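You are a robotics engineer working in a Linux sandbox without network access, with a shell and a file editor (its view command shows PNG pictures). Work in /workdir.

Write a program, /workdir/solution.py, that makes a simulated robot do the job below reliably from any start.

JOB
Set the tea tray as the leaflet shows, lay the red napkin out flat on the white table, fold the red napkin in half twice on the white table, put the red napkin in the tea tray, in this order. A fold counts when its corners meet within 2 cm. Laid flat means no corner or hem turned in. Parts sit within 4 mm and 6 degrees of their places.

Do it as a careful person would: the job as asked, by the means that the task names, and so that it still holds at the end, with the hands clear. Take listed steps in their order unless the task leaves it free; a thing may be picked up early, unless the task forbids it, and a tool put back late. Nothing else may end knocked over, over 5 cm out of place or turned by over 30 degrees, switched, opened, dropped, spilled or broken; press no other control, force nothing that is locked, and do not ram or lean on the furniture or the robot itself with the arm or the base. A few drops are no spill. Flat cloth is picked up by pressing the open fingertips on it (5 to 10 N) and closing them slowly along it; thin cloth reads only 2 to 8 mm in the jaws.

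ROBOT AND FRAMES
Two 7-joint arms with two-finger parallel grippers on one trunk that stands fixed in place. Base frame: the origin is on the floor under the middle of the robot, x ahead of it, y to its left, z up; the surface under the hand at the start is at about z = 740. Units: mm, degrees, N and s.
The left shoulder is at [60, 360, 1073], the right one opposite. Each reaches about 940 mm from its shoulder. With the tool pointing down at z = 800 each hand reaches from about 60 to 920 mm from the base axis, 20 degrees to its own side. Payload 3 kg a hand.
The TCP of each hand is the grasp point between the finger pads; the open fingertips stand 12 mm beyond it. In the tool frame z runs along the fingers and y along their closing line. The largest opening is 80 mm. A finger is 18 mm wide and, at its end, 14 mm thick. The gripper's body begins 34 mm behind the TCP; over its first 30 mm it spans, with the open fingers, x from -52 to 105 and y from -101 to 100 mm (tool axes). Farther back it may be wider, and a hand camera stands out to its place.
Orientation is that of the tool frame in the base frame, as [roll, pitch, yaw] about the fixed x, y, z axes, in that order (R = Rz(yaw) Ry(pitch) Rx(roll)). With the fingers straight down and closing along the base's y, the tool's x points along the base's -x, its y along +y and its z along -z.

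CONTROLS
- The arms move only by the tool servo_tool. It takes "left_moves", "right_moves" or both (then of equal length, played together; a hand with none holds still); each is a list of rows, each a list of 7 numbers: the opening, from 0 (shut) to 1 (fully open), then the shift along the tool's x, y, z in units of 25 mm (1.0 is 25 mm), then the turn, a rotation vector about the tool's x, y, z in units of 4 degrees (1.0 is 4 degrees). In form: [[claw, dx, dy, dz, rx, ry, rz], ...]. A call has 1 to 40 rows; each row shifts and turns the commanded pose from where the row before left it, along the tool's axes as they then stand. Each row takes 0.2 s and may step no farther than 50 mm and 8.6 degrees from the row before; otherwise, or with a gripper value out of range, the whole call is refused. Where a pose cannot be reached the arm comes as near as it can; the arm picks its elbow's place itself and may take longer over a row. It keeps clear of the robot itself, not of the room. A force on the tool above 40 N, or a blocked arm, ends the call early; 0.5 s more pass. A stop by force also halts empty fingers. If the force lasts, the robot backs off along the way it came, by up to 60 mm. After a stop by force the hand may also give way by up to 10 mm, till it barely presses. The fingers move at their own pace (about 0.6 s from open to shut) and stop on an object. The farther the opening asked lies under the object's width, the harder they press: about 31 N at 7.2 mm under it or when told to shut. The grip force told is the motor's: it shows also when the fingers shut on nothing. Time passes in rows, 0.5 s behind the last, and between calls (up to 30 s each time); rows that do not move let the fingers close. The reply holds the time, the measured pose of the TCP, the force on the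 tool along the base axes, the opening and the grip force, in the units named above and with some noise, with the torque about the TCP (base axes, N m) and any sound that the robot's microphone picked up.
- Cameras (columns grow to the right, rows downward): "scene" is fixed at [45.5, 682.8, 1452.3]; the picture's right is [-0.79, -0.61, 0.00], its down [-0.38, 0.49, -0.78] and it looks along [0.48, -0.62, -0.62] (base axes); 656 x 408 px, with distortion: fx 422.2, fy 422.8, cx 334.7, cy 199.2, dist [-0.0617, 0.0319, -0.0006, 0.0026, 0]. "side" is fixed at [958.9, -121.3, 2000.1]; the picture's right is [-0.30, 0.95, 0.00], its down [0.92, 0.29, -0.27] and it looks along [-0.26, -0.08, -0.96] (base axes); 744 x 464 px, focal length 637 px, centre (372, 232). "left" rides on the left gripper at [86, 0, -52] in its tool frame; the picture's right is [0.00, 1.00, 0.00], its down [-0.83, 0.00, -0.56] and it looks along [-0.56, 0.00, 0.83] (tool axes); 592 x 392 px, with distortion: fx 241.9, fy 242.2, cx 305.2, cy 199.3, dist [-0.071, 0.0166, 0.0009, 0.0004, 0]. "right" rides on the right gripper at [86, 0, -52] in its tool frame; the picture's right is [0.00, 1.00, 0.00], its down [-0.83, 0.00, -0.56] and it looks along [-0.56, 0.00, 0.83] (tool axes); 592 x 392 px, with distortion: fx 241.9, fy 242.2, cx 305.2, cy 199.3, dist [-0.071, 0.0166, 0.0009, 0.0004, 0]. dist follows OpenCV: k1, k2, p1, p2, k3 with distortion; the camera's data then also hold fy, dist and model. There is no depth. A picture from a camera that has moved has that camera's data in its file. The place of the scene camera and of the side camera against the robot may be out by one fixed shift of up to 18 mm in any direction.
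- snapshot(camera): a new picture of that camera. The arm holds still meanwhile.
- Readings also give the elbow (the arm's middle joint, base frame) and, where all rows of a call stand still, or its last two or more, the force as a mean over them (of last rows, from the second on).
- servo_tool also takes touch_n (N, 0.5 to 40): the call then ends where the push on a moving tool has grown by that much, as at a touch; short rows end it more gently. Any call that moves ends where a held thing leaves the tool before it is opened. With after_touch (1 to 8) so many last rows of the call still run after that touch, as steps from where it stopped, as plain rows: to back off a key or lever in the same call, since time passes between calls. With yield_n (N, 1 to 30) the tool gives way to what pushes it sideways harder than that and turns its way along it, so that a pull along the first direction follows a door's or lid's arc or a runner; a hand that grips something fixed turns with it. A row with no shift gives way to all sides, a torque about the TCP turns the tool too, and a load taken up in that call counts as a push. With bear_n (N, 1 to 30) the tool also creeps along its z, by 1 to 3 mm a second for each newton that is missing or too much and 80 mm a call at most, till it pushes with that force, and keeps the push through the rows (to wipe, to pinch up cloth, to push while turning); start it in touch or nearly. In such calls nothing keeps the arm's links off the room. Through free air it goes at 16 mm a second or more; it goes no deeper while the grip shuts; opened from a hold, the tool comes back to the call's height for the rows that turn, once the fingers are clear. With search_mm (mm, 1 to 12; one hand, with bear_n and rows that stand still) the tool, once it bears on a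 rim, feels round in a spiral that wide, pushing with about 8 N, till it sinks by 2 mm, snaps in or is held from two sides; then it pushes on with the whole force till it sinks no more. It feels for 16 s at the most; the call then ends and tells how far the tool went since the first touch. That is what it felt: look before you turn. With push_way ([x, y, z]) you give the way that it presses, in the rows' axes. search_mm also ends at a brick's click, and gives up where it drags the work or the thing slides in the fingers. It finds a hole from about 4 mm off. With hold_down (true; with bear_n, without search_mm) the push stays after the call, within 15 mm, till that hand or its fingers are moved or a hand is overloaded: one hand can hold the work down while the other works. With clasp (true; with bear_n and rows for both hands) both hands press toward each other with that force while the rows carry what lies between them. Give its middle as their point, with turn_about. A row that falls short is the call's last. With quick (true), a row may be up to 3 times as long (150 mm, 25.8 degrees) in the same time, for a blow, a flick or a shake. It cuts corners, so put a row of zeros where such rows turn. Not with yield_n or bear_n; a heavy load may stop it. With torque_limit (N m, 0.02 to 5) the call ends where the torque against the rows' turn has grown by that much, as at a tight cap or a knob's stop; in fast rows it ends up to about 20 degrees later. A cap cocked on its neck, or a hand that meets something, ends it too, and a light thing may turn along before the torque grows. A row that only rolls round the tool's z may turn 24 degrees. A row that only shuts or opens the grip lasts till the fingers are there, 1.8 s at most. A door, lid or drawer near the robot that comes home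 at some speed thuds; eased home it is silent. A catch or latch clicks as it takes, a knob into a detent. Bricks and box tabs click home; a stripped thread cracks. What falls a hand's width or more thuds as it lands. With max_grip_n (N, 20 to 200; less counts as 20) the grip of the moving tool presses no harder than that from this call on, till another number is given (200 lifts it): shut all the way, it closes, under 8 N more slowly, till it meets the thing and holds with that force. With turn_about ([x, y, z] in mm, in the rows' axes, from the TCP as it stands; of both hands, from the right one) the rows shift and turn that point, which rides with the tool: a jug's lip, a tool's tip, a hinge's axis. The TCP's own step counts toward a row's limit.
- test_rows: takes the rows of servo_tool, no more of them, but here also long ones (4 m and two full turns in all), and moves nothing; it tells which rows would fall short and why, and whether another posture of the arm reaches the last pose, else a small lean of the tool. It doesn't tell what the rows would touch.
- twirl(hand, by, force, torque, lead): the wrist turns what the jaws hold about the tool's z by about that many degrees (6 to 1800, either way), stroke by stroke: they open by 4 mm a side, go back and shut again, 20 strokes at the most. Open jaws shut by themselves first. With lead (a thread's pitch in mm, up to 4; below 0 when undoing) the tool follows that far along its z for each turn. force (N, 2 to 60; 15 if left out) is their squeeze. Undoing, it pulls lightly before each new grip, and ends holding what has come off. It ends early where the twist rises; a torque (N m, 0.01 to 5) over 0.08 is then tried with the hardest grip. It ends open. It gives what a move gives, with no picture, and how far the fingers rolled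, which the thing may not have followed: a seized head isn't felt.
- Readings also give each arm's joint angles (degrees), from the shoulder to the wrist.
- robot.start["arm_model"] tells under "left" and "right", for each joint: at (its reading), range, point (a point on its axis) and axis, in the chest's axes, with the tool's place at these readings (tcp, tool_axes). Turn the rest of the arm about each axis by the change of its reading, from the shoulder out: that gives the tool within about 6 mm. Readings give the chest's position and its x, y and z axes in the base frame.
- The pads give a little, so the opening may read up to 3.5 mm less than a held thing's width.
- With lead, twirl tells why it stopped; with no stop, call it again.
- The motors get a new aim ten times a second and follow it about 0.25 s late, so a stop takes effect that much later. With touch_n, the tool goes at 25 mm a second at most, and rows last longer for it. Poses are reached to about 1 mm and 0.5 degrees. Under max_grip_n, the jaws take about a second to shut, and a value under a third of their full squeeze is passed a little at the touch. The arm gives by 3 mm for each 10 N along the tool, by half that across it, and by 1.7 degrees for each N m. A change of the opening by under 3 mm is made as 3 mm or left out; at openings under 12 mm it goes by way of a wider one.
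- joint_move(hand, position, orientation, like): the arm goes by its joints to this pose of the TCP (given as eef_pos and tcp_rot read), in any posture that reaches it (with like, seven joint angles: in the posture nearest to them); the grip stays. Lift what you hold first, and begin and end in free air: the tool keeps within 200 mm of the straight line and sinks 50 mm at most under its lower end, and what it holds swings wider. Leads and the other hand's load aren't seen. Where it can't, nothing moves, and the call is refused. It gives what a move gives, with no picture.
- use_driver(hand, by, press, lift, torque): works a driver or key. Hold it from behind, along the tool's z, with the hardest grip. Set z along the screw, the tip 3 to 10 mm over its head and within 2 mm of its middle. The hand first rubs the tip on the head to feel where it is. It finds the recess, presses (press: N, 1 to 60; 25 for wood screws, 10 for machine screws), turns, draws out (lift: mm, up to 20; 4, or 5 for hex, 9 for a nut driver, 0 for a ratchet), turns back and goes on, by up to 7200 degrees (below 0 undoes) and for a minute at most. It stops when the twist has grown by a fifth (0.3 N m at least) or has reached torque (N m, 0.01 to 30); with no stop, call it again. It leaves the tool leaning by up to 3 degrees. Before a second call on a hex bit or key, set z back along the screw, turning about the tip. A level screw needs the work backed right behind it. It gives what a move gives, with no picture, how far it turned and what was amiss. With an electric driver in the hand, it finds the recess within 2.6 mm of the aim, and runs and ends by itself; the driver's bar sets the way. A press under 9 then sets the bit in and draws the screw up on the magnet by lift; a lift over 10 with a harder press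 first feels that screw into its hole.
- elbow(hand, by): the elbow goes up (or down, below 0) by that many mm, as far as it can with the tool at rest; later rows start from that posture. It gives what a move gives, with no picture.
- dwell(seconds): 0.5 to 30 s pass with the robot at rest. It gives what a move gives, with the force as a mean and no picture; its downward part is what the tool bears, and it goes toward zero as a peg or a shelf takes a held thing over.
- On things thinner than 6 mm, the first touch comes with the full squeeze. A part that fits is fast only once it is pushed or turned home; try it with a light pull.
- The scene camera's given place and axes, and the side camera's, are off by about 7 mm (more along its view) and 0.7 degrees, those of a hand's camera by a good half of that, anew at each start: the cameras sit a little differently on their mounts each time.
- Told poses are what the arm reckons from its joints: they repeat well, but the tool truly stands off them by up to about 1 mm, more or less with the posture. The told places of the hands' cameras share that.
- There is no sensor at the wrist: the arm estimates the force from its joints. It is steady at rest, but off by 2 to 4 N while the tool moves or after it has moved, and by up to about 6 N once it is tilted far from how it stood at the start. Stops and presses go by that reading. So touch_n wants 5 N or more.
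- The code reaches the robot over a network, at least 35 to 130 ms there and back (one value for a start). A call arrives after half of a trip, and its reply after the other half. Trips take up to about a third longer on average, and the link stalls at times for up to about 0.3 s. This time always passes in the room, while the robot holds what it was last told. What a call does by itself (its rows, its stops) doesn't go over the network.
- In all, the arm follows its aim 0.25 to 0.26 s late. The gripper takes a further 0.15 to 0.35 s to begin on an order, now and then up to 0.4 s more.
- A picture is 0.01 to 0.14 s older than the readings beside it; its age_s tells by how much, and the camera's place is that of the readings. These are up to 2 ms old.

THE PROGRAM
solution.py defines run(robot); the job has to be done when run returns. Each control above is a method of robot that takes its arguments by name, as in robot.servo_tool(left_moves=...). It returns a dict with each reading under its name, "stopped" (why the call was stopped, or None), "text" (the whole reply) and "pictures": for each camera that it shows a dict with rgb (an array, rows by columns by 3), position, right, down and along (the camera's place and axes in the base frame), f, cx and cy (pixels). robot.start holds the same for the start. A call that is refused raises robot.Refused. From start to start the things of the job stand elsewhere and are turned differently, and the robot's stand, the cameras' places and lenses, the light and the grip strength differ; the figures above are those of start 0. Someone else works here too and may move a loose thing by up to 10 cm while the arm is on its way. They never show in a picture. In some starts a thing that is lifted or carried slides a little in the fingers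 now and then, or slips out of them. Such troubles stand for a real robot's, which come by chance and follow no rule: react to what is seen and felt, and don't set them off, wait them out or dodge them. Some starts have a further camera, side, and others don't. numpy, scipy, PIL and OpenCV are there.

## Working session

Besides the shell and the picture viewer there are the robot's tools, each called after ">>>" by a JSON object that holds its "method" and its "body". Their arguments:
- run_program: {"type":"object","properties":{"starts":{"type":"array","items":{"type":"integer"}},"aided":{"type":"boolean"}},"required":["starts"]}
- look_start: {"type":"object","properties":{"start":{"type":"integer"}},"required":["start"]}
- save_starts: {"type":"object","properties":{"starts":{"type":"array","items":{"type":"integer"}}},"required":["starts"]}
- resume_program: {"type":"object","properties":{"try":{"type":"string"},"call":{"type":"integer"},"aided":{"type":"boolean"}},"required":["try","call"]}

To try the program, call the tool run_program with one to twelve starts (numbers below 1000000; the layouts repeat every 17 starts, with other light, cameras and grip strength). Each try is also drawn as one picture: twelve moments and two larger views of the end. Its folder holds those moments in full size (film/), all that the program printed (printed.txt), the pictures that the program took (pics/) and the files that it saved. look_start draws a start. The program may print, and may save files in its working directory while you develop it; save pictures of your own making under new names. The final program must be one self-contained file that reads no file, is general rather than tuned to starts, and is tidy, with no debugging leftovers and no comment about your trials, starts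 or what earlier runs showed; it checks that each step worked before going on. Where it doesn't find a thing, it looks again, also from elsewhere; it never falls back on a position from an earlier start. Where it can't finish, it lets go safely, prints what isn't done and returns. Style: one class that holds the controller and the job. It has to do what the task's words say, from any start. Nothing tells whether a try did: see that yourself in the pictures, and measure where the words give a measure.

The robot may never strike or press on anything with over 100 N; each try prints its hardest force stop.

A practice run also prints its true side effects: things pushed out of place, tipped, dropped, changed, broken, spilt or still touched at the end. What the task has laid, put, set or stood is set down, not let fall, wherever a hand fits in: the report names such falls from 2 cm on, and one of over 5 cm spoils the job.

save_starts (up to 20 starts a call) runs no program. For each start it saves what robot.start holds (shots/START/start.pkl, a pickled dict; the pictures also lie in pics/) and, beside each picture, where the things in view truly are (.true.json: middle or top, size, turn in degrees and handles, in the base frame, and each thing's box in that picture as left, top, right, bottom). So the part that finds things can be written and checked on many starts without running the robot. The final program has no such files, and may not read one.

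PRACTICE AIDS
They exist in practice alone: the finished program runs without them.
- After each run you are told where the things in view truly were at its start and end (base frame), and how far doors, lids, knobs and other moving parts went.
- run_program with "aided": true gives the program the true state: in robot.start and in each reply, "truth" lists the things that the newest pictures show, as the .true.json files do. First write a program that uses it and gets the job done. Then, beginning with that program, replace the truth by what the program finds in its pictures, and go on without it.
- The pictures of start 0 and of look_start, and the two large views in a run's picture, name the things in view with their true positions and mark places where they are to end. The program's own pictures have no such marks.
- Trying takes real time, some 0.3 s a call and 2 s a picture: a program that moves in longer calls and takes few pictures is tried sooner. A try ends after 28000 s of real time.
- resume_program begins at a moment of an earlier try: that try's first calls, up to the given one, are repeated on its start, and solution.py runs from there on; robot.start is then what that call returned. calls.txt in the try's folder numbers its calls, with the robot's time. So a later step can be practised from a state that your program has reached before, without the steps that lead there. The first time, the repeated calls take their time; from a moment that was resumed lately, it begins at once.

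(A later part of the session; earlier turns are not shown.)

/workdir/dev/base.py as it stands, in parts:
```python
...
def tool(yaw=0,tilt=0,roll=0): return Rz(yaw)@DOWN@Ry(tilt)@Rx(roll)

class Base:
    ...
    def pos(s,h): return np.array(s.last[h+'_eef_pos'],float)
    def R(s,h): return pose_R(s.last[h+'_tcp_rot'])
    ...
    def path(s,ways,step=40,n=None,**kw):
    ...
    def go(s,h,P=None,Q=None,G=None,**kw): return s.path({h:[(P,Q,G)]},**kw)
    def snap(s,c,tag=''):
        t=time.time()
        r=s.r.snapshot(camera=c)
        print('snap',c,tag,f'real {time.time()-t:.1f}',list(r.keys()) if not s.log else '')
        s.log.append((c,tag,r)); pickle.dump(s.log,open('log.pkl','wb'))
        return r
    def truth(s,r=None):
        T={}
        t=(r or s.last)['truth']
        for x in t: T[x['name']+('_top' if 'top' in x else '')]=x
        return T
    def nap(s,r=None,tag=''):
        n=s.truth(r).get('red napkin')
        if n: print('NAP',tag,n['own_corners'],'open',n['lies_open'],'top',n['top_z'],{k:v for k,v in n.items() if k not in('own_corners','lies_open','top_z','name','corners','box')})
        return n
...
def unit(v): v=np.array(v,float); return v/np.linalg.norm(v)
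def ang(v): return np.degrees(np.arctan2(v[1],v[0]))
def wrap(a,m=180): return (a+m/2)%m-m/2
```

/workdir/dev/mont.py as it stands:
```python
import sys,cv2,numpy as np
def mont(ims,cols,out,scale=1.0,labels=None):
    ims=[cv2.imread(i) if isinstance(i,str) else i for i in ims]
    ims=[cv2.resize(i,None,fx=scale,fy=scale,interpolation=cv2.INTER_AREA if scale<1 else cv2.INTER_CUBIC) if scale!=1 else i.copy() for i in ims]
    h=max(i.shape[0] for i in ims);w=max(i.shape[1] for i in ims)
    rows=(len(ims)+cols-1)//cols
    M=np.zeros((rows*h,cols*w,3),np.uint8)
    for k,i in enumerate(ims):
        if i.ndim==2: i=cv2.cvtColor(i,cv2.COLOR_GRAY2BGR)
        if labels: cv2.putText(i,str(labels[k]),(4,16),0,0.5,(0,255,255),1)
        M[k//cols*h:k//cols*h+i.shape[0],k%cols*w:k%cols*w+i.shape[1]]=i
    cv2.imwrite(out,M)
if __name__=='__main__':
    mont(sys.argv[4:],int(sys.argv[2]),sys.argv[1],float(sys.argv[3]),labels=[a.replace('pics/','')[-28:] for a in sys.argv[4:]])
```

View /workdir/v/a.png

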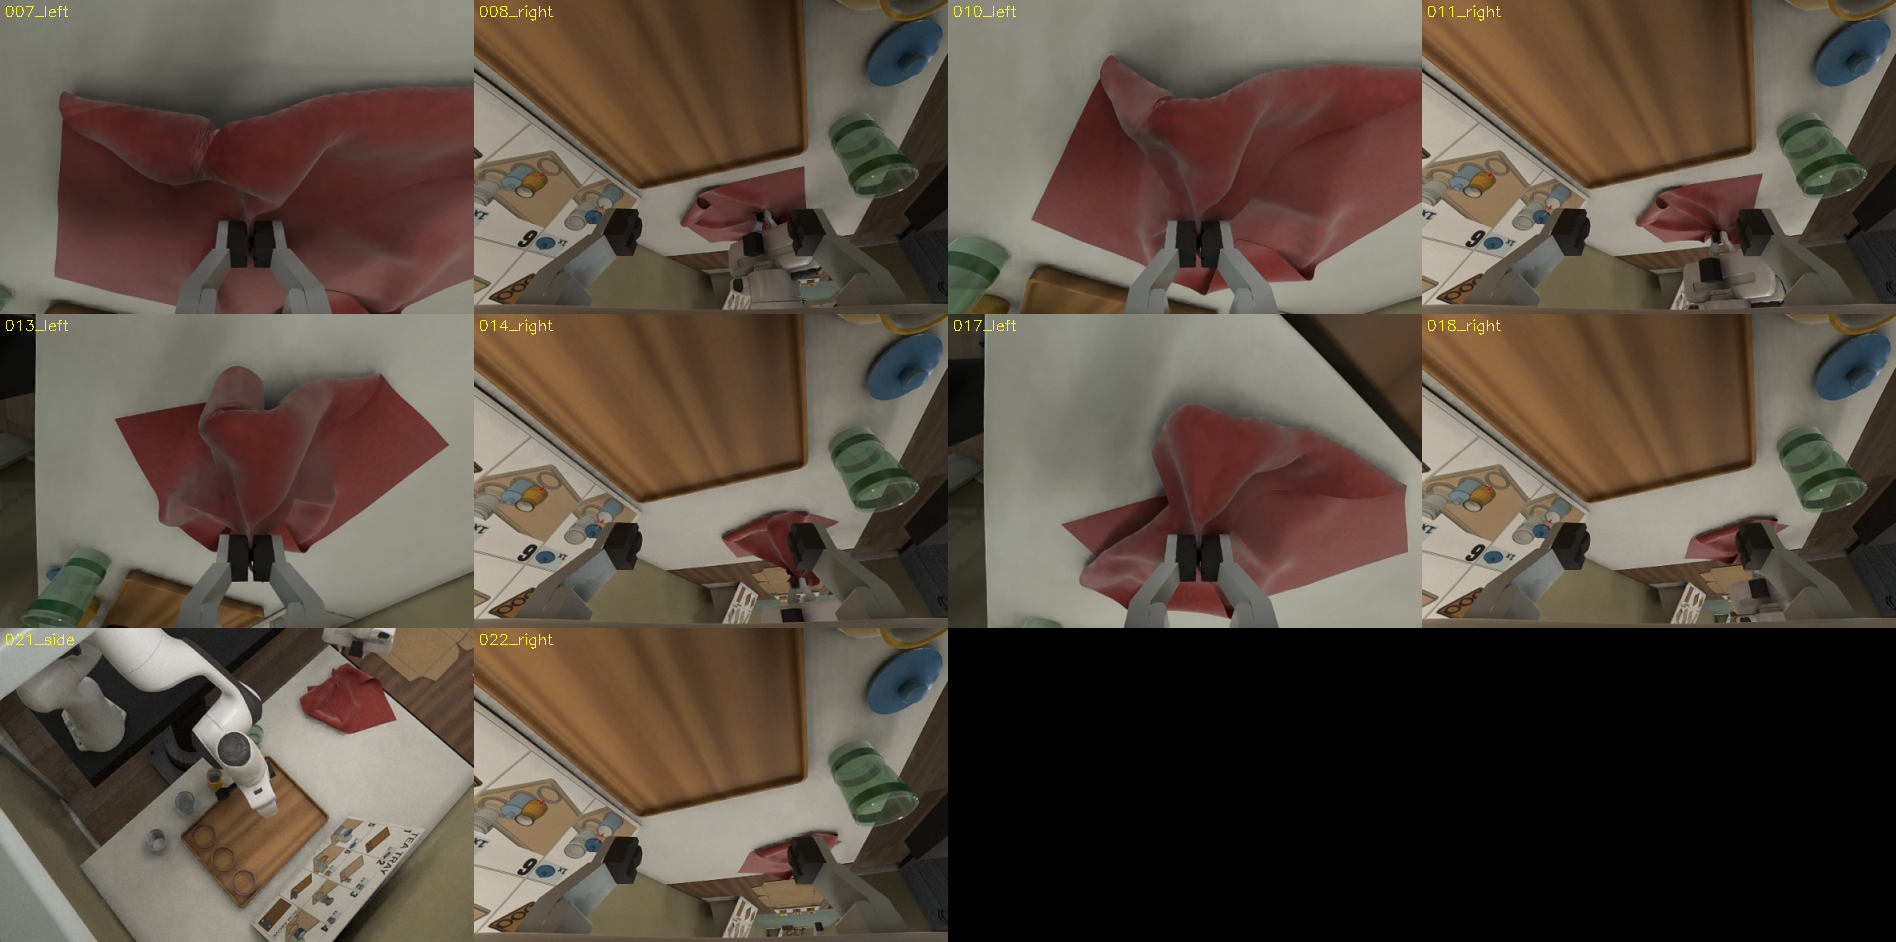

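```bash
cd /workdir; cat >> dev/base.py <<'E'
GLASS={(531,30):0,(505,-33):1,(459,-109):2,(481,-27):3,(372,-89):4,(466,-47):5,(416,10):6,(322,116):7,(434,-35):8,(511,-114):9,(419,82):10,(480,73):11,(501,-24):12,(483,23):13,(481,67):14,(387,93):15,(406,2):16}
def layout(b):
    c=b.truth(b.r.start)['tea glass']['centre']; return GLASS.get((int(c[0]),int(c[1])))
E
cat > dev/e3.py <<'E'
def run(robot):
    b=Base(robot); L=layout(b)
    n=b.nap(robot.start); C=np.array(n['own_corners'])[:,:2]
    mid=(C[1]+C[3])/2; a=unit(C[1]-C[3]); p=np.array([a[1],-a[0]])
    h,w={8:(4,0),2:(8,0.6),4:(2.5,0.6)}[L]
    out=unit(-p+0.2*a)
    g=C[2]+out*50
    Q=tool(wrap(ang(out)))
    t=mid-p*170
    b.path({'left':[([*t,800],Q,w),([*t,762],Q,w)]})
    b.go('left',[*t,740],Q,step=2,touch_n=5)
    b.last=robot.dwell(seconds=0.5); print(b.last['left_eef_pos'],b.last['left_mean force'])
    z=752.5+h
    for k in range(2):
        b.path({'left':[([*b.pos('left')[:2],800],None,None),([*g,800],Q,None),([*g,z+10],Q,None)]})
        b.go('left',[*g,z],Q,step=5)
        b.nap(b.snap('left'))
        for d in (40,80,140):
            b.go('left',[*(g+out*d),z],Q,step=10)
            b.nap(b.snap('left'))
        g=g+out*30
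    b.go('left',[*(mid-[80,0]),950],tool(0,20))
    b.nap(b.snap('left'))
E
cat dev/base.py dev/e3.py > solution.py
```

```text
(no output)
```

>>> {"method": "run_program", "body": {"starts": [8,2,4], "aided": true}}

```text
start 8: the program ran to its end; ended at 25 s after 23 calls; force stops 1, the hardest at 40 N; side effects: none; picture: runs/004_start8/film.png
truly, at the start (base frame, mm): tea glass middle [434.0, -35.0, 784.0], turned 114.0 degrees; tea infuser middle [467.0, -451.0, 776.0], turned 146.0 degrees; sugar pot middle [435.0, -319.0, 768.0], turned 94.0 degrees; sugar pot lid middle [401.0, -123.0, 756.0], turned 77.0 degrees; milk jug middle [443.0, -208.0, 774.0], turned -90.0 degrees; red napkin middle [637.0, 171.0, 744.0], its own corners [[671.0, 133.0, 741.0], [777.0, 326.0, 741.0], [600.0, 146.0, 741.0], [492.0, 25.0, 741.0]], 70% lying open; white table top [675.0, -117.0, 740.0], turned 90.0 degrees; tea tray top [625.0, -162.0, 747.0], turned -90.0 degrees; tea tray middle [625.0, -210.0, 750.0], turned -90.0 degrees; leaflet middle [892.0, -188.0, 873.0], turned -89.0 degrees
truly, at the end (base frame, mm): tea glass middle [434.0, -35.0, 784.0], turned 114.0 degrees; tea infuser middle [467.0, -451.0, 776.0], turned 146.0 degrees; sugar pot middle [435.0, -319.0, 768.0], turned 94.0 degrees; sugar pot lid middle [401.0, -123.0, 756.0], turned 77.0 degrees; milk jug middle [443.0, -208.0, 774.0], turned -90.0 degrees; red napkin middle [603.0, 207.0, 743.0], its own corners [[637.0, 162.0, 741.0], [768.0, 342.0, 741.0], [479.0, 248.0, 741.0], [446.0, 67.0, 741.0]], 76% lying open; white table top [675.0, -117.0, 740.0], turned 90.0 degrees; tea tray top [625.0, -162.0, 747.0], turned -90.0 degrees; tea tray middle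 [625.0, -210.0, 750.0], turned -90.0 degrees; pizza box lid flap middle [558.0, 540.0, 741.0], turned to 0.0 degrees (shut 90.0, open 0.0)
truly, parts that move: pizza box lid flap turns from 90 (shut) to 0 (open) degrees: 0 at the start, 0 to 0 on the way, 0 at the end; pizza box right lid wing turns from 90 (shut) to 0 (open) degrees: 0 at the start, 0 to 0 on the way, 0 at the end; pizza box lid turns from 90 (shut) to 0 (open) degrees: 0 at the start, 0 to 0 on the way, 0 at the end; pizza box left lid wing turns from 90 (shut) to 0 (open) degrees: 0 at the start, 0 to 0 on the way, 0 at the end
t [-180.0, 0.0, 125.6] F [-1.3, 0.2, -1.0] open 0.0 gf 0.0 stop None real 3.9 pics []
snap left  real 1.7 
NAP  [[671.0, 133.0, 741.0], [777.0, 326.0, 741.0], [566.0, 159.0, 742.0], [492.0, 24.0, 741.0]] open 0.72 top 764.0 {'centre': [635.0, 173.0, 744.0]}
[12.0] left n=4 pos [525.3, 252.1, 756.1] rot [180.0, 0.1, 125.1] F [-1.5, 0.4, 0.2] open 0.0 gf 0.0 stop None real 4.0 pics []
snap left  real 1.1 
NAP  [[666.0, 139.0, 741.0], [777.0, 326.0, 741.0], [529.0, 183.0, 749.0], [482.0, 31.0, 741.0]] open 0.74 top 763.0 {'centre': [629.0, 179.0, 744.0]}
[14.1] left n=7 pos [489.9, 301.3, 756.3] rot [180.0, 0.1, 125.1] F [0.9, -2.2, 0.8] open 0.0 gf 0.1 stop None real 4.7 pics []
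snap left  real 1.1 
NAP  [[637.0, 162.0, 741.0], [769.0, 341.0, 741.0], [498.0, 219.0, 742.0], [446.0, 67.0, 741.0]] open 0.75 top 763.0 {'centre': [604.0, 205.0, 743.0]}
[16.0] left n=6 pos [555.4, 210.9, 766.6] rot [-179.9, -0.1, 125.3] F [0.3, -0.9, -1.2] open 0.0 gf 0.0 stop None real 3.2 pics []
[17.2] left n=3 pos [553.4, 212.2, 756.2] rot [-179.9, 0.0, 125.3] F [-1.0, -1.2, 0.8] open 0.0 gf 0.1 stop None real 2.2 pics []
snap left  real 1.0 
NAP  [[637.0, 162.0, 741.0], [769.0, 341.0, 741.0], [500.0, 218.0, 741.0], [446.0, 67.0, 741.0]] open 0.75 top 763.0 {'centre': [604.0, 205.0, 743.0]}
[18.8] left n=4 pos [530.9, 243.8, 756.9] rot [-179.9, 0.0, 125.3] F [1.1, -1.1, 0.9] open 0.0 gf 0.0 stop None real 2.6 pics []
snap left  real 1.0 
NAP  [[637.0, 162.0, 741.0], [769.0, 341.0, 741.0], [500.0, 218.0, 741.0], [446.0, 67.0, 741.0]] open 0.75 top 763.0 {'centre': [604.0, 205.0, 743.0]}
[20.4] left n=5 pos [506.7, 276.5, 756.8] rot [-179.9, 0.0, 125.3] F [1.6, -2.2, 1.5] open 0.0 gf 0.2 stop None real 3.1 pics []
snap left  real 1.2 
NAP  [[637.0, 162.0, 741.0], [769.0, 341.0, 741.0], [494.0, 228.0, 741.0], [446.0, 67.0, 741.0]] open 0.76 top 763.0 {'centre': [604.0, 206.0, 743.0]}
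[22.4] left n=6 pos [473.4, 325.6, 756.5] rot [179.6, 0.1, 125.3] F [-0.9, -1.5, -0.4] open 0.0 gf 0.0 stop None real 4.2 pics []
snap left  real 1.5 
NAP  [[637.0, 162.0, 741.0], [768.0, 342.0, 741.0], [477.0, 248.0, 741.0], [446.0, 67.0, 741.0]] open 0.76 top 763.0 {'centre': [603.0, 207.0, 743.0]}
[24.8] left n=8 pos [554.3, 174.8, 949.2] rot [179.8, -20.2, -179.9] F [-0.3, -1.3, -1.7] open 0.0 gf 0.1 stop None real 2.9 pics []
snap left  real 1.2 
NAP  [[637.0, 162.0, 741.0], [768.0, 342.0, 741.0], [479.0, 248.0, 741.0], [446.0, 67.0, 741.0]] open 0.76 top 763.0 {'centre': [603.0, 207.0, 743.0]}

start 2: the program ran to its end; ended at 25 s after 23 calls; force stops 0; side effects: none; picture: runs/004_start2/film.png
truly, at the start (base frame, mm): tea glass middle [459.0, -109.0, 784.0], turned 72.0 degrees; tea infuser middle [479.0, -538.0, 776.0], turned -97.0 degrees; sugar pot middle [464.0, -427.0, 768.0], turned -91.0 degrees; sugar pot lid middle [456.0, -192.0, 756.0], turned 86.0 degrees; milk jug middle [457.0, -340.0, 774.0], turned -67.0 degrees; red napkin middle [684.0, 133.0, 744.0], its own corners [[712.0, 90.0, 741.0], [843.0, 268.0, 741.0], [643.0, 113.0, 741.0], [520.0, 8.0, 741.0]], 71% lying open; white table top [725.0, -217.0, 740.0], turned 90.0 degrees; tea tray top [675.0, -262.0, 747.0], turned -90.0 degrees; tea tray middle [675.0, -310.0, 750.0], turned -90.0 degrees; pizza box lid flap middle [608.0, 440.0, 741.0], turned to 0.0 degrees (shut 90.0, open 0.0)
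truly, at the end (base frame, mm): tea glass middle [459.0, -109.0, 784.0], turned 72.0 degrees; tea infuser middle [479.0, -538.0, 776.0], turned -97.0 degrees; sugar pot middle [464.0, -427.0, 768.0], turned -91.0 degrees; sugar pot lid middle [456.0, -192.0, 756.0], turned 86.0 degrees; milk jug middle [457.0, -340.0, 774.0], turned -67.0 degrees; red napkin middle [668.0, 158.0, 743.0], its own corners [[699.0, 108.0, 741.0], [841.0, 282.0, 741.0], [581.0, 197.0, 741.0], [500.0, 25.0, 741.0]], 79% lying open; white table top [725.0, -217.0, 740.0], turned 90.0 degrees; tea tray top [675.0, -262.0, 747.0], turned -90.0 degrees; pizza box lid flap middle [608.0, 440.0, 741.0], turned to 0.0 degrees (shut 90.0, open 0.0); tea tray middle [675.0, -310.0, 750.0], turned -90.0 degrees
truly, parts that move: pizza box lid flap turns from 90 (shut) to 0 (open) degrees: 0 at the start, 0 to 0 on the way, 0 at the end; pizza box lid turns from 90 (shut) to 0 (open) degrees: 0 at the start, 0 to 0 on the way, 0 at the end; pizza box right lid wing turns from 90 (shut) to 0 (open) degrees: 0 at the start, 0 to 0 on the way, 0 at the end; pizza box left lid wing turns from 90 (shut) to 0 (open) degrees: 0 at the start, 0 to 0 on the way, 0 at the end; pizza box back wall turns from 90 (shut) to 0 (open) degrees: -0 at the start, -0 to -0 on the way, -0 at the end; pizza box right back ear turns from 90 (shut) to 0 (open) degrees: 0 at the start, 0 to 0 on the way, 0 at the end; pizza box left back ear turns from 90 (shut) to 0 (open) degrees: 0 at the start, 0 to 0 on the way, 0 at the end
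[-179.8, -0.1, 117.8] F [2.0, -0.5, -1.6] open 48.4 gf 0.1 stop None real 3.6 pics []
snap left  real 1.2 
NAP  [[712.0, 90.0, 741.0], [843.0, 268.0, 741.0], [627.0, 127.0, 741.0], [519.0, 7.0, 741.0]] open 0.72 top 766.0 {'centre': [682.0, 135.0, 744.0]}
[12.2] left n=5 pos [582.8, 227.8, 761.0] rot [-179.9, 0.0, 117.2] F [1.4, 0.5, -0.4] open 48.4 gf 0.0 stop None real 4.5 pics []
snap left  real 1.6 
NAP  [[711.0, 92.0, 741.0], [844.0, 268.0, 741.0], [605.0, 147.0, 742.0], [517.0, 7.0, 741.0]] open 0.74 top 766.0 {'centre': [680.0, 138.0, 744.0]}
[14.2] left n=7 pos [555.2, 281.3, 760.5] rot [-179.9, 0.0, 117.7] F [0.9, -1.6, -1.4] open 48.4 gf 0.1 stop None real 3.1 pics []
snap left  real 1.1 
NAP  [[711.0, 92.0, 741.0], [844.0, 268.0, 741.0], [603.0, 147.0, 742.0], [517.0, 7.0, 741.0]] open 0.74 top 765.0 {'centre': [680.0, 138.0, 744.0]}
[16.0] left n=5 pos [605.8, 184.2, 770.0] rot [179.9, 0.0, 117.8] F [-0.9, 0.1, -0.2] open 48.4 gf 0.0 stop None real 2.1 pics []
[17.2] left n=2 pos [606.4, 183.9, 760.5] rot [179.8, 0.1, 117.3] F [-1.0, 1.2, 0.7] open 48.4 gf 0.0 stop None real 1.8 pics []
snap left  real 1.5 
NAP  [[711.0, 92.0, 741.0], [844.0, 268.0, 741.0], [603.0, 147.0, 742.0], [517.0, 7.0, 741.0]] open 0.74 top 765.0 {'centre': [680.0, 138.0, 744.0]}
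[18.9] left n=5 pos [587.4, 219.0, 760.7] rot [-179.9, -0.2, 117.3] F [0.0, 0.0, -1.4] open 48.4 gf 0.1 stop None real 3.2 pics []
snap left  real 1.2 
NAP  [[709.0, 95.0, 741.0], [846.0, 269.0, 741.0], [598.0, 164.0, 741.0], [517.0, 7.0, 741.0]] open 0.76 top 767.0 {'centre': [678.0, 142.0, 744.0]}
[20.6] left n=5 pos [568.9, 254.8, 760.1] rot [-180.0, -0.1, 117.7] F [0.7, -0.8, -1.2] open 48.4 gf 0.0 stop None real 3.8 pics []
snap left  real 1.1 
NAP  [[700.0, 107.0, 741.0], [841.0, 282.0, 741.0], [584.0, 195.0, 741.0], [504.0, 20.0, 741.0]] open 0.78 top 771.0 {'centre': [668.0, 157.0, 743.0]}
[22.6] left n=7 pos [541.2, 307.7, 760.7] rot [-180.0, -0.1, 117.6] F [0.4, -1.5, -1.0] open 48.4 gf 0.0 stop None real 3.5 pics []
snap left  real 1.4 
NAP  [[699.0, 108.0, 741.0], [841.0, 282.0, 741.0], [581.0, 197.0, 741.0], [500.0, 25.0, 741.0]] open 0.79 top 769.0 {'centre': [668.0, 158.0, 743.0]}
[25.1] left n=9 pos [600.9, 138.9, 950.0] rot [179.8, -19.8, -179.9] F [0.3, -0.5, -0.9] open 48.4 gf 0.1 stop None real 1.8 pics []
snap left  real 1.0 
NAP  [[699.0, 108.0, 741.0], [841.0, 282.0, 741.0], [581.0, 197.0, 741.0], [500.0, 25.0, 741.0]] open 0.79 top 769.0 {'centre': [668.0, 158.0, 743.0]}

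start 4: the program ran to its end; ended at 24 s after 23 calls; force stops 0; side effects: none; picture: runs/004_start4/film.png
truly, at the start (base frame, mm): tea glass middle [372.0, -89.0, 784.0], turned 69.0 degrees; tea infuser middle [379.0, -534.0, 776.0], turned -179.0 degrees; sugar pot middle [490.0, -608.0, 768.0], turned -135.0 degrees; sugar pot lid middle [388.0, -200.0, 756.0], turned 163.0 degrees; milk jug middle [329.0, -315.0, 774.0], turned 27.0 degrees; red napkin middle [588.0, 85.0, 744.0], its own corners [[623.0, 48.0, 741.0], [724.0, 243.0, 741.0], [551.0, 58.0, 741.0], [447.0, -65.0, 741.0]], 70% lying open; white table top [625.0, -217.0, 740.0], turned 90.0 degrees; tea tray top [575.0, -262.0, 747.0], turned -90.0 degrees; tea tray middle [575.0, -310.0, 750.0], turned -90.0 degrees
truly, at the end (base frame, mm): tea glass middle [372.0, -89.0, 784.0], turned 69.0 degrees; tea infuser middle [379.0, -534.0, 776.0], turned -179.0 degrees; sugar pot middle [490.0, -608.0, 768.0], turned -135.0 degrees; sugar pot lid middle [388.0, -200.0, 756.0], turned 163.0 degrees; milk jug middle [329.0, -315.0, 774.0], turned 27.0 degrees; red napkin middle [525.0, 166.0, 742.0], its own corners [[564.0, 118.0, 741.0], [686.0, 305.0, 741.0], [377.0, 321.0, 741.0], [379.0, 7.0, 741.0]], 88% lying open; white table top [625.0, -217.0, 740.0], turned 90.0 degrees; tea tray top [575.0, -262.0, 747.0], turned -90.0 degrees; tea tray middle [575.0, -310.0, 750.0], turned -90.0 degrees; pizza box lid flap middle [508.0, 440.0, 741.0], turned to 0.0 degrees (shut 90.0, open 0.0)
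truly, parts that move: pizza box lid flap turns from 90 (shut) to 0 (open) degrees: 0 at the start, 0 to 0 on the way, 0 at the end; pizza box right lid wing turns from 90 (shut) to 0 (open) degrees: 0 at the start, 0 to 0 on the way, 0 at the end; pizza box lid turns from 90 (shut) to 0 (open) degrees: 0 at the start, 0 to 0 on the way, 0 at the end; pizza box left lid wing turns from 90 (shut) to 0 (open) degrees: 0 at the start, 0 to 0 on the way, 0 at the end
ot [-180.0, 0.0, 126.6] F [2.2, -1.3, -1.8] open 47.9 gf 0.1 stop None real 3.5 pics []
snap left  real 1.1 
NAP  [[620.0, 52.0, 741.0], [725.0, 243.0, 741.0], [522.0, 78.0, 741.0], [440.0, -63.0, 741.0]] open 0.73 top 765.0 {'centre': [583.0, 90.0, 744.0]}
[11.8] left n=4 pos [473.3, 162.5, 754.9] rot [-180.0, 0.0, 126.6] F [0.3, -1.6, -0.6] open 47.9 gf 0.1 stop None real 3.4 pics []
snap left  real 1.6 
NAP  [[601.0, 71.0, 741.0], [719.0, 259.0, 741.0], [496.0, 109.0, 741.0], [419.0, -41.0, 741.0]] open 0.75 top 766.0 {'centre': [566.0, 111.0, 743.0]}
[13.7] left n=6 pos [436.6, 210.4, 754.7] rot [-180.0, 0.1, 127.0] F [0.4, -0.4, -0.5] open 47.9 gf 0.0 stop None real 4.6 pics []
snap left  real 1.1 
NAP  [[564.0, 117.0, 741.0], [684.0, 305.0, 741.0], [460.0, 157.0, 741.0], [381.0, 7.0, 741.0]] open 0.75 top 766.0 {'centre': [529.0, 158.0, 743.0]}
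[15.7] left n=6 pos [503.5, 121.9, 764.8] rot [-179.9, 0.0, 126.6] F [0.2, -0.5, 0.3] open 47.9 gf 0.1 stop None real 4.2 pics []
[16.7] left n=2 pos [503.3, 121.9, 755.3] rot [180.0, 0.0, 126.7] F [0.1, -0.6, 1.1] open 47.9 gf 0.0 stop None real 2.1 pics []
snap left  real 1.1 
NAP  [[564.0, 117.0, 741.0], [684.0, 305.0, 741.0], [459.0, 156.0, 741.0], [381.0, 7.0, 741.0]] open 0.75 top 765.0 {'centre': [529.0, 158.0, 743.0]}
[18.3] left n=5 pos [478.7, 154.4, 753.9] rot [180.0, 0.1, 126.7] F [0.3, -0.1, -0.2] open 47.9 gf 0.0 stop None real 3.8 pics []
snap left  real 1.7 
NAP  [[564.0, 118.0, 741.0], [684.0, 305.0, 741.0], [457.0, 156.0, 741.0], [379.0, 7.0, 741.0]] open 0.75 top 765.0 {'centre': [528.0, 158.0, 743.0]}
[19.8] left n=4 pos [455.8, 186.5, 755.3] rot [180.0, 0.1, 126.7] F [-0.4, -2.2, -2.4] open 47.9 gf 0.0 stop None real 3.3 pics []
snap left  real 1.1 
NAP  [[564.0, 118.0, 741.0], [684.0, 305.0, 741.0], [451.0, 169.0, 741.0], [379.0, 7.0, 741.0]] open 0.76 top 766.0 {'centre': [527.0, 160.0, 743.0]}
[21.9] left n=7 pos [419.1, 234.0, 755.6] rot [-180.0, 0.1, 126.6] F [0.6, -0.4, -0.9] open 47.9 gf 0.2 stop None real 5.1 pics []
snap left  real 1.1 
NAP  [[564.0, 118.0, 741.0], [684.0, 305.0, 741.0], [389.0, 246.0, 763.0], [379.0, 7.0, 741.0]] open 0.81 top 765.0 {'centre': [525.0, 164.0, 743.0]}
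[24.1] left n=8 pos [505.2, 87.7, 948.9] rot [179.3, -20.1, -179.4] F [1.2, 0.3, -1.2] open 47.9 gf 0.1 stop None real 3.3 pics []
snap left  real 1.5 
NAP  [[564.0, 118.0, 741.0], [686.0, 305.0, 741.0], [377.0, 321.0, 741.0], [379.0, 7.0, 741.0]] open 0.88 top 764.0 {'centre': [525.0, 166.0, 742.0]}
```

```bash
cd /workdir; ls runs; for r in runs/00[456]*; do echo $r; grep -v snap $r/printed.txt | cut -c1-150; done
```

```text
002_start6
003_start8
004_start2
004_start4
004_start8
runs/004_start2
NAP  [[712.0, 90.0, 741.0], [843.0, 268.0, 741.0], [643.0, 113.0, 741.0], [520.0, 8.0, 741.0]] open 0.71 top 765.0 {'centre': [684.0, 133.0, 744.0]}
[2.5] left n=9 pos [575.2, 270.9, 763.0] rot [-179.8, 0.1, 117.6] F [-1.2, 1.0, -1.0] open 48.4 gf 0.2 stop None real 2.7 pics []
[4.7] left n=12 pos [574.8, 270.7, 752.2] rot [179.9, -0.3, 117.6] F [0.3, -0.2, 0.3] open 48.4 gf 0.1 stop stopped in row 8 (left hand): the force on
[574.8, 270.7, 752.2] [0.3, -0.48, 0.42]
[7.9] left n=7 pos [619.4, 156.7, 771.0] rot [179.9, 0.2, 117.3] F [-0.9, -0.8, -1.3] open 48.4 gf 0.1 stop None real 2.3 pics []
[9.0] left n=3 pos [619.7, 157.8, 759.8] rot [179.9, 0.2, 117.3] F [-1.7, -1.2, -0.7] open 48.4 gf 0.0 stop None real 1.9 pics []
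NAP  [[712.0, 90.0, 741.0], [843.0, 268.0, 741.0], [644.0, 113.0, 741.0], [519.0, 7.0, 741.0]] open 0.71 top 765.0 {'centre': [684.0, 133.0, 744.0]}
[10.5] left n=4 pos [601.6, 192.8, 761.1] rot [-179.8, -0.1, 117.8] F [2.0, -0.5, -1.6] open 48.4 gf 0.1 stop None real 3.6 pics []
NAP  [[712.0, 90.0, 741.0], [843.0, 268.0, 741.0], [627.0, 127.0, 741.0], [519.0, 7.0, 741.0]] open 0.72 top 766.0 {'centre': [682.0, 135.0, 744.0]}
[12.2] left n=5 pos [582.8, 227.8, 761.0] rot [-179.9, 0.0, 117.2] F [1.4, 0.5, -0.4] open 48.4 gf 0.0 stop None real 4.5 pics []
NAP  [[711.0, 92.0, 741.0], [844.0, 268.0, 741.0], [605.0, 147.0, 742.0], [517.0, 7.0, 741.0]] open 0.74 top 766.0 {'centre': [680.0, 138.0, 744.0]}
[14.2] left n=7 pos [555.2, 281.3, 760.5] rot [-179.9, 0.0, 117.7] F [0.9, -1.6, -1.4] open 48.4 gf 0.1 stop None real 3.1 pics []
NAP  [[711.0, 92.0, 741.0], [844.0, 268.0, 741.0], [603.0, 147.0, 742.0], [517.0, 7.0, 741.0]] open 0.74 top 765.0 {'centre': [680.0, 138.0, 744.0]}
[16.0] left n=5 pos [605.8, 184.2, 770.0] rot [179.9, 0.0, 117.8] F [-0.9, 0.1, -0.2] open 48.4 gf 0.0 stop None real 2.1 pics []
[17.2] left n=2 pos [606.4, 183.9, 760.5] rot [179.8, 0.1, 117.3] F [-1.0, 1.2, 0.7] open 48.4 gf 0.0 stop None real 1.8 pics []
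NAP  [[711.0, 92.0, 741.0], [844.0, 268.0, 741.0], [603.0, 147.0, 742.0], [517.0, 7.0, 741.0]] open 0.74 top 765.0 {'centre': [680.0, 138.0, 744.0]}
[18.9] left n=5 pos [587.4, 219.0, 760.7] rot [-179.9, -0.2, 117.3] F [0.0, 0.0, -1.4] open 48.4 gf 0.1 stop None real 3.2 pics []
NAP  [[709.0, 95.0, 741.0], [846.0, 269.0, 741.0], [598.0, 164.0, 741.0], [517.0, 7.0, 741.0]] open 0.76 top 767.0 {'centre': [678.0, 142.0, 744.0]}
[20.6] left n=5 pos [568.9, 254.8, 760.1] rot [-180.0, -0.1, 117.7] F [0.7, -0.8, -1.2] open 48.4 gf 0.0 stop None real 3.8 pics []
NAP  [[700.0, 107.0, 741.0], [841.0, 282.0, 741.0], [584.0, 195.0, 741.0], [504.0, 20.0, 741.0]] open 0.78 top 771.0 {'centre': [668.0, 157.0, 743.0]}
[22.6] left n=7 pos [541.2, 307.7, 760.7] rot [-180.0, -0.1, 117.6] F [0.4, -1.5, -1.0] open 48.4 gf 0.0 stop None real 3.5 pics []
NAP  [[699.0, 108.0, 741.0], [841.0, 282.0, 741.0], [581.0, 197.0, 741.0], [500.0, 25.0, 741.0]] open 0.79 top 769.0 {'centre': [668.0, 158.0, 743.0]}
[25.1] left n=9 pos [600.9, 138.9, 950.0] rot [179.8, -19.8, -179.9] F [0.3, -0.5, -0.9] open 48.4 gf 0.1 stop None real 1.8 pics []
NAP  [[699.0, 108.0, 741.0], [841.0, 282.0, 741.0], [581.0, 197.0, 741.0], [500.0, 25.0, 741.0]] open 0.79 top 769.0 {'centre': [668.0, 158.0, 743.0]}
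runs/004_start4
NAP  [[623.0, 48.0, 741.0], [724.0, 243.0, 741.0], [551.0, 58.0, 741.0], [447.0, -65.0, 741.0]] open 0.7 top 765.0 {'centre': [588.0, 85.0, 744.0]}
[2.7] left n=10 pos [458.7, 203.0, 762.4] rot [-179.9, 0.0, 126.4] F [0.2, 1.1, -0.4] open 47.9 gf 0.0 stop None real 2.1 pics []
[4.7] left n=12 pos [459.2, 202.1, 752.7] rot [180.0, 0.1, 126.5] F [0.7, 0.2, 0.5] open 47.9 gf 0.0 stop stopped in row 7 (left hand): the force on t
[459.2, 202.1, 752.7] [0.7, 0.14, 0.66]
[7.9] left n=7 pos [521.9, 98.2, 764.9] rot [-179.9, -0.1, 127.1] F [0.2, -1.5, -0.2] open 47.9 gf 0.0 stop None real 2.9 pics []
[8.9] left n=2 pos [521.0, 98.6, 754.9] rot [-180.0, 0.0, 126.6] F [-0.5, -0.8, 0.4] open 47.9 gf 0.0 stop None real 1.9 pics []
NAP  [[623.0, 48.0, 741.0], [724.0, 243.0, 741.0], [551.0, 58.0, 741.0], [445.0, -67.0, 741.0]] open 0.71 top 765.0 {'centre': [588.0, 84.0, 744.0]}
[10.3] left n=4 pos [496.6, 129.9, 755.2] rot [-180.0, 0.0, 126.6] F [2.2, -1.3, -1.8] open 47.9 gf 0.1 stop None real 3.5 pics []
NAP  [[620.0, 52.0, 741.0], [725.0, 243.0, 741.0], [522.0, 78.0, 741.0], [440.0, -63.0, 741.0]] open 0.73 top 765.0 {'centre': [583.0, 90.0, 744.0]}
[11.8] left n=4 pos [473.3, 162.5, 754.9] rot [-180.0, 0.0, 126.6] F [0.3, -1.6, -0.6] open 47.9 gf 0.1 stop None real 3.4 pics []
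NAP  [[601.0, 71.0, 741.0], [719.0, 259.0, 741.0], [496.0, 109.0, 741.0], [419.0, -41.0, 741.0]] open 0.75 top 766.0 {'centre': [566.0, 111.0, 743.0]}
[13.7] left n=6 pos [436.6, 210.4, 754.7] rot [-180.0, 0.1, 127.0] F [0.4, -0.4, -0.5] open 47.9 gf 0.0 stop None real 4.6 pics []
NAP  [[564.0, 117.0, 741.0], [684.0, 305.0, 741.0], [460.0, 157.0, 741.0], [381.0, 7.0, 741.0]] open 0.75 top 766.0 {'centre': [529.0, 158.0, 743.0]}
[15.7] left n=6 pos [503.5, 121.9, 764.8] rot [-179.9, 0.0, 126.6] F [0.2, -0.5, 0.3] open 47.9 gf 0.1 stop None real 4.2 pics []
[16.7] left n=2 pos [503.3, 121.9, 755.3] rot [180.0, 0.0, 126.7] F [0.1, -0.6, 1.1] open 47.9 gf 0.0 stop None real 2.1 pics []
NAP  [[564.0, 117.0, 741.0], [684.0, 305.0, 741.0], [459.0, 156.0, 741.0], [381.0, 7.0, 741.0]] open 0.75 top 765.0 {'centre': [529.0, 158.0, 743.0]}
[18.3] left n=5 pos [478.7, 154.4, 753.9] rot [180.0, 0.1, 126.7] F [0.3, -0.1, -0.2] open 47.9 gf 0.0 stop None real 3.8 pics []
NAP  [[564.0, 118.0, 741.0], [684.0, 305.0, 741.0], [457.0, 156.0, 741.0], [379.0, 7.0, 741.0]] open 0.75 top 765.0 {'centre': [528.0, 158.0, 743.0]}
[19.8] left n=4 pos [455.8, 186.5, 755.3] rot [180.0, 0.1, 126.7] F [-0.4, -2.2, -2.4] open 47.9 gf 0.0 stop None real 3.3 pics []
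NAP  [[564.0, 118.0, 741.0], [684.0, 305.0, 741.0], [451.0, 169.0, 741.0], [379.0, 7.0, 741.0]] open 0.76 top 766.0 {'centre': [527.0, 160.0, 743.0]}
[21.9] left n=7 pos [419.1, 234.0, 755.6] rot [-180.0, 0.1, 126.6] F [0.6, -0.4, -0.9] open 47.9 gf 0.2 stop None real 5.1 pics []
NAP  [[564.0, 118.0, 741.0], [684.0, 305.0, 741.0], [389.0, 246.0, 763.0], [379.0, 7.0, 741.0]] open 0.81 top 765.0 {'centre': [525.0, 164.0, 743.0]}
[24.1] left n=8 pos [505.2, 87.7, 948.9] rot [179.3, -20.1, -179.4] F [1.2, 0.3, -1.2] open 47.9 gf 0.1 stop None real 3.3 pics []
NAP  [[564.0, 118.0, 741.0], [686.0, 305.0, 741.0], [377.0, 321.0, 741.0], [379.0, 7.0, 741.0]] open 0.88 top 764.0 {'centre': [525.0, 166.0, 742.0]}
runs/004_start8
NAP  [[671.0, 133.0, 741.0], [777.0, 326.0, 741.0], [600.0, 146.0, 741.0], [492.0, 25.0, 741.0]] open 0.7 top 765.0 {'centre': [637.0, 171.0, 744.0]}
[2.4] left n=9 pos [510.4, 292.7, 762.0] rot [179.9, 0.2, 125.4] F [-1.3, 0.3, 0.9] open 0.0 gf 20.6 stop None real 2.1 pics []
[4.4] left n=12 pos [511.6, 292.5, 752.7] rot [179.9, 0.2, 125.5] F [-0.2, -0.7, 0.5] open 9.9 gf 1.6 stop stopped in row 8 (left hand): the force on 
[511.5, 292.5, 752.7] [-0.34, -0.71, 0.54]
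[7.7] left n=7 pos [571.0, 186.6, 766.9] rot [180.0, 0.0, 125.1] F [0.7, -0.9, 0.2] open 0.0 gf 0.0 stop None real 2.3 pics []
[8.8] left n=3 pos [571.9, 187.2, 755.6] rot [180.0, 0.0, 125.1] F [-0.8, -0.8, 1.4] open 0.0 gf 0.1 stop None real 2.4 pics []
NAP  [[671.0, 133.0, 741.0], [777.0, 326.0, 741.0], [600.0, 146.0, 741.0], [492.0, 25.0, 741.0]] open 0.7 top 765.0 {'centre': [637.0, 171.0, 744.0]}
[10.6] left n=5 pos [547.3, 219.1, 757.3] rot [-180.0, 0.0, 125.6] F [-1.3, 0.2, -1.0] open 0.0 gf 0.0 stop None real 3.9 pics []
NAP  [[671.0, 133.0, 741.0], [777.0, 326.0, 741.0], [566.0, 159.0, 742.0], [492.0, 24.0, 741.0]] open 0.72 top 764.0 {'centre': [635.0, 173.0, 744.0]}
[12.0] left n=4 pos [525.3, 252.1, 756.1] rot [180.0, 0.1, 125.1] F [-1.5, 0.4, 0.2] open 0.0 gf 0.0 stop None real 4.0 pics []
NAP  [[666.0, 139.0, 741.0], [777.0, 326.0, 741.0], [529.0, 183.0, 749.0], [482.0, 31.0, 741.0]] open 0.74 top 763.0 {'centre': [629.0, 179.0, 744.0]}
[14.1] left n=7 pos [489.9, 301.3, 756.3] rot [180.0, 0.1, 125.1] F [0.9, -2.2, 0.8] open 0.0 gf 0.1 stop None real 4.7 pics []
NAP  [[637.0, 162.0, 741.0], [769.0, 341.0, 741.0], [498.0, 219.0, 742.0], [446.0, 67.0, 741.0]] open 0.75 top 763.0 {'centre': [604.0, 205.0, 743.0]}
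[16.0] left n=6 pos [555.4, 210.9, 766.6] rot [-179.9, -0.1, 125.3] F [0.3, -0.9, -1.2] open 0.0 gf 0.0 stop None real 3.2 pics []
[17.2] left n=3 pos [553.4, 212.2, 756.2] rot [-179.9, 0.0, 125.3] F [-1.0, -1.2, 0.8] open 0.0 gf 0.1 stop None real 2.2 pics []
NAP  [[637.0, 162.0, 741.0], [769.0, 341.0, 741.0], [500.0, 218.0, 741.0], [446.0, 67.0, 741.0]] open 0.75 top 763.0 {'centre': [604.0, 205.0, 743.0]}
[18.8] left n=4 pos [530.9, 243.8, 756.9] rot [-179.9, 0.0, 125.3] F [1.1, -1.1, 0.9] open 0.0 gf 0.0 stop None real 2.6 pics []
NAP  [[637.0, 162.0, 741.0], [769.0, 341.0, 741.0], [500.0, 218.0, 741.0], [446.0, 67.0, 741.0]] open 0.75 top 763.0 {'centre': [604.0, 205.0, 743.0]}
[20.4] left n=5 pos [506.7, 276.5, 756.8] rot [-179.9, 0.0, 125.3] F [1.6, -2.2, 1.5] open 0.0 gf 0.2 stop None real 3.1 pics []
NAP  [[637.0, 162.0, 741.0], [769.0, 341.0, 741.0], [494.0, 228.0, 741.0], [446.0, 67.0, 741.0]] open 0.76 top 763.0 {'centre': [604.0, 206.0, 743.0]}
[22.4] left n=6 pos [473.4, 325.6, 756.5] rot [179.6, 0.1, 125.3] F [-0.9, -1.5, -0.4] open 0.0 gf 0.0 stop None real 4.2 pics []
NAP  [[637.0, 162.0, 741.0], [768.0, 342.0, 741.0], [477.0, 248.0, 741.0], [446.0, 67.0, 741.0]] open 0.76 top 763.0 {'centre': [603.0, 207.0, 743.0]}
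[24.8] left n=8 pos [554.3, 174.8, 949.2] rot [179.8, -20.2, -179.9] F [-0.3, -1.3, -1.7] open 0.0 gf 0.1 stop None real 2.9 pics []
NAP  [[637.0, 162.0, 741.0], [768.0, 342.0, 741.0], [479.0, 248.0, 741.0], [446.0, 67.0, 741.0]] open 0.76 top 763.0 {'centre': [603.0, 207.0, 743.0]}
```

```bash
cd /workdir; sed -n 3p runs/004_start8/printed.txt; cat > dev/all.py <<'E'
import sys,cv2,glob,os
sys.path.insert(0,'/workdir/dev')
from mont import mont
# all.py run_start[,run_start] cols scale [lo hi cam]
cols=int(sys.argv[2]); sc=float(sys.argv[3]); lo=int(sys.argv[4]) if len(sys.argv)>4 else 1; hi=int(sys.argv[5]) if len(sys.argv)>5 else 9999
cam=sys.argv[6] if len(sys.argv)>6 else ''
F=[];L=[]
for a in sys.argv[1].split(','):
    r,s=a.split('_')
    run=glob.glob(f'/workdir/runs/{int(r):03d}_*start{s}')[0]
    fs=[f for f in sorted(glob.glob(run+f'/pics/*{cam}.png'),key=lambda f:int(os.path.basename(f).split('_')[0])) if lo<=int(os.path.basename(f).split('_')[0])<=hi]
    F+=fs; L+=[s+':'+os.path.basename(f)[:-4] for f in fs]
mont([cv2.resize(cv2.imread(f),(592,392)) for f in F],cols,'/workdir/v/a.png',sc,L)
print(len(F))
E
python3 dev/all.py 4_8,4_4 5 0.62
```

```text
[4.4] left n=12 pos [511.6, 292.5, 752.7] rot [179.9, 0.2, 125.5] F [-0.2, -0.7, 0.5] open 9.9 gf 1.6 stop stopped in row 8 (left hand): the force on the tool passed its limit at 40 N (the readings are from after the stop); the commanded pose is now the measured one real 1.7 pics []
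18
```

View /workdir/v/a.png

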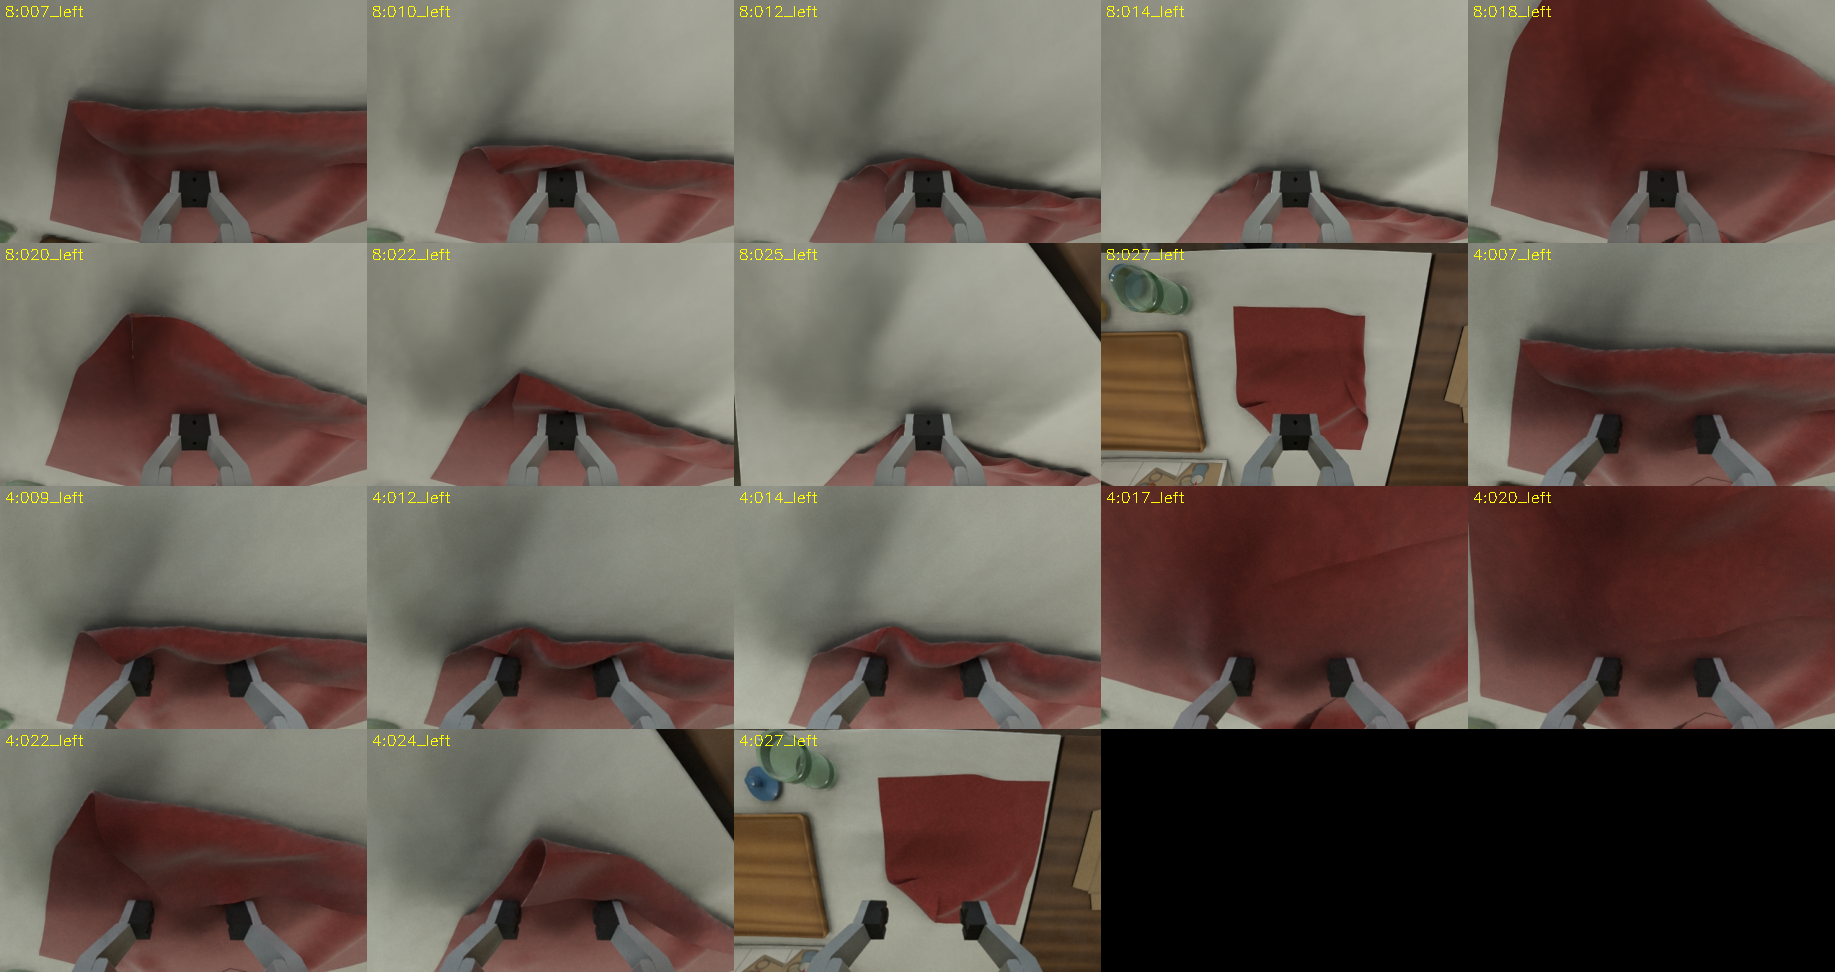

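```bash
cd /workdir; cat > dev/cam.py <<'E'
import numpy as np, cv2, json
class Cam:
    def __init__(s,p):
        if isinstance(p,str):
            d=json.load(open(p[:-4]+'.json')); d['rgb']=cv2.imread(p)[:,:,::-1].copy(); p=d
        s.rgb=p['rgb']; s.C=np.array(p['position'],float); s.R=np.array([p['right'],p['down'],p['along']],float)
        u,_,vt=np.linalg.svd(s.R); s.R=u@vt
        s.K=np.array([[p['f'],0,p['cx']],[0,p.get('fy',p['f']),p['cy']],[0,0,1.]]); s.d=np.array(p.get('dist',[0]*5),float)
    def proj(s,P):
        P=np.asarray(P,float); q=(P-s.C)@s.R.T; z=np.maximum(q[...,2],1e-3); x=q[...,0]/z; y=q[...,1]/z
        r2=np.minimum(x*x+y*y,4); k1,k2,p1,p2,k3=s.d; g=1+k1*r2+k2*r2*r2
        return np.stack([s.K[0,0]*(x*g+2*p1*x*y+p2*(r2+2*x*x))+s.K[0,2],s.K[1,1]*(y*g+p1*(r2+2*y*y)+2*p2*x*y)+s.K[1,2]],-1)
    def ray(s,uv):
        n=cv2.undistortPointsIter(np.asarray(uv,float).reshape(-1,1,2),s.K,s.d,None,None,(3,30,1e-6)).reshape(-1,2)
        return np.c_[n,np.ones(len(n))]@s.R
    def hit(s,uv,z):
        r=s.ray(uv); return s.C+r*((z-s.C[2])/r[:,2])[:,None]
    def top(s,x0,x1,y0,y1,z,res=1.0):
        X,Y=np.meshgrid(np.arange(x1,x0,-res),np.arange(y1,y0,-res),indexing='ij')
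        uv=s.proj(np.stack([X,Y,np.full_like(X,z)],-1)).astype(np.float32)
        return cv2.remap(s.rgb,uv[...,0],uv[...,1],cv2.INTER_CUBIC)
E
python3 - <<'E'
import sys; sys.path.insert(0,'dev')
from cam import *; from mont import mont
p='runs/002_start6/pics/'
ims=[]
for f in ('014_right.png','009_right.png'):
    c=Cam(p+f); t=c.top(475,775,-410,-290,752,0.3)[:,:,::-1]
    t=np.clip(t*1.8,0,255).astype(np.uint8)
    for x in range(480,775,10): cv2.line(t,(0,int((775-x)/.3)),(12 if x%50 else 30,int((775-x)/.3)),(0,255,255))
    for y in range(-400,-290,10): cv2.line(t,(int((-290-y)/.3),0),(int((-290-y)/.3),12 if y%50 else 30),(0,255,255))
    ims.append(t)
mont(ims,2,'v/a.png')
E
```

```text
(no output)
```

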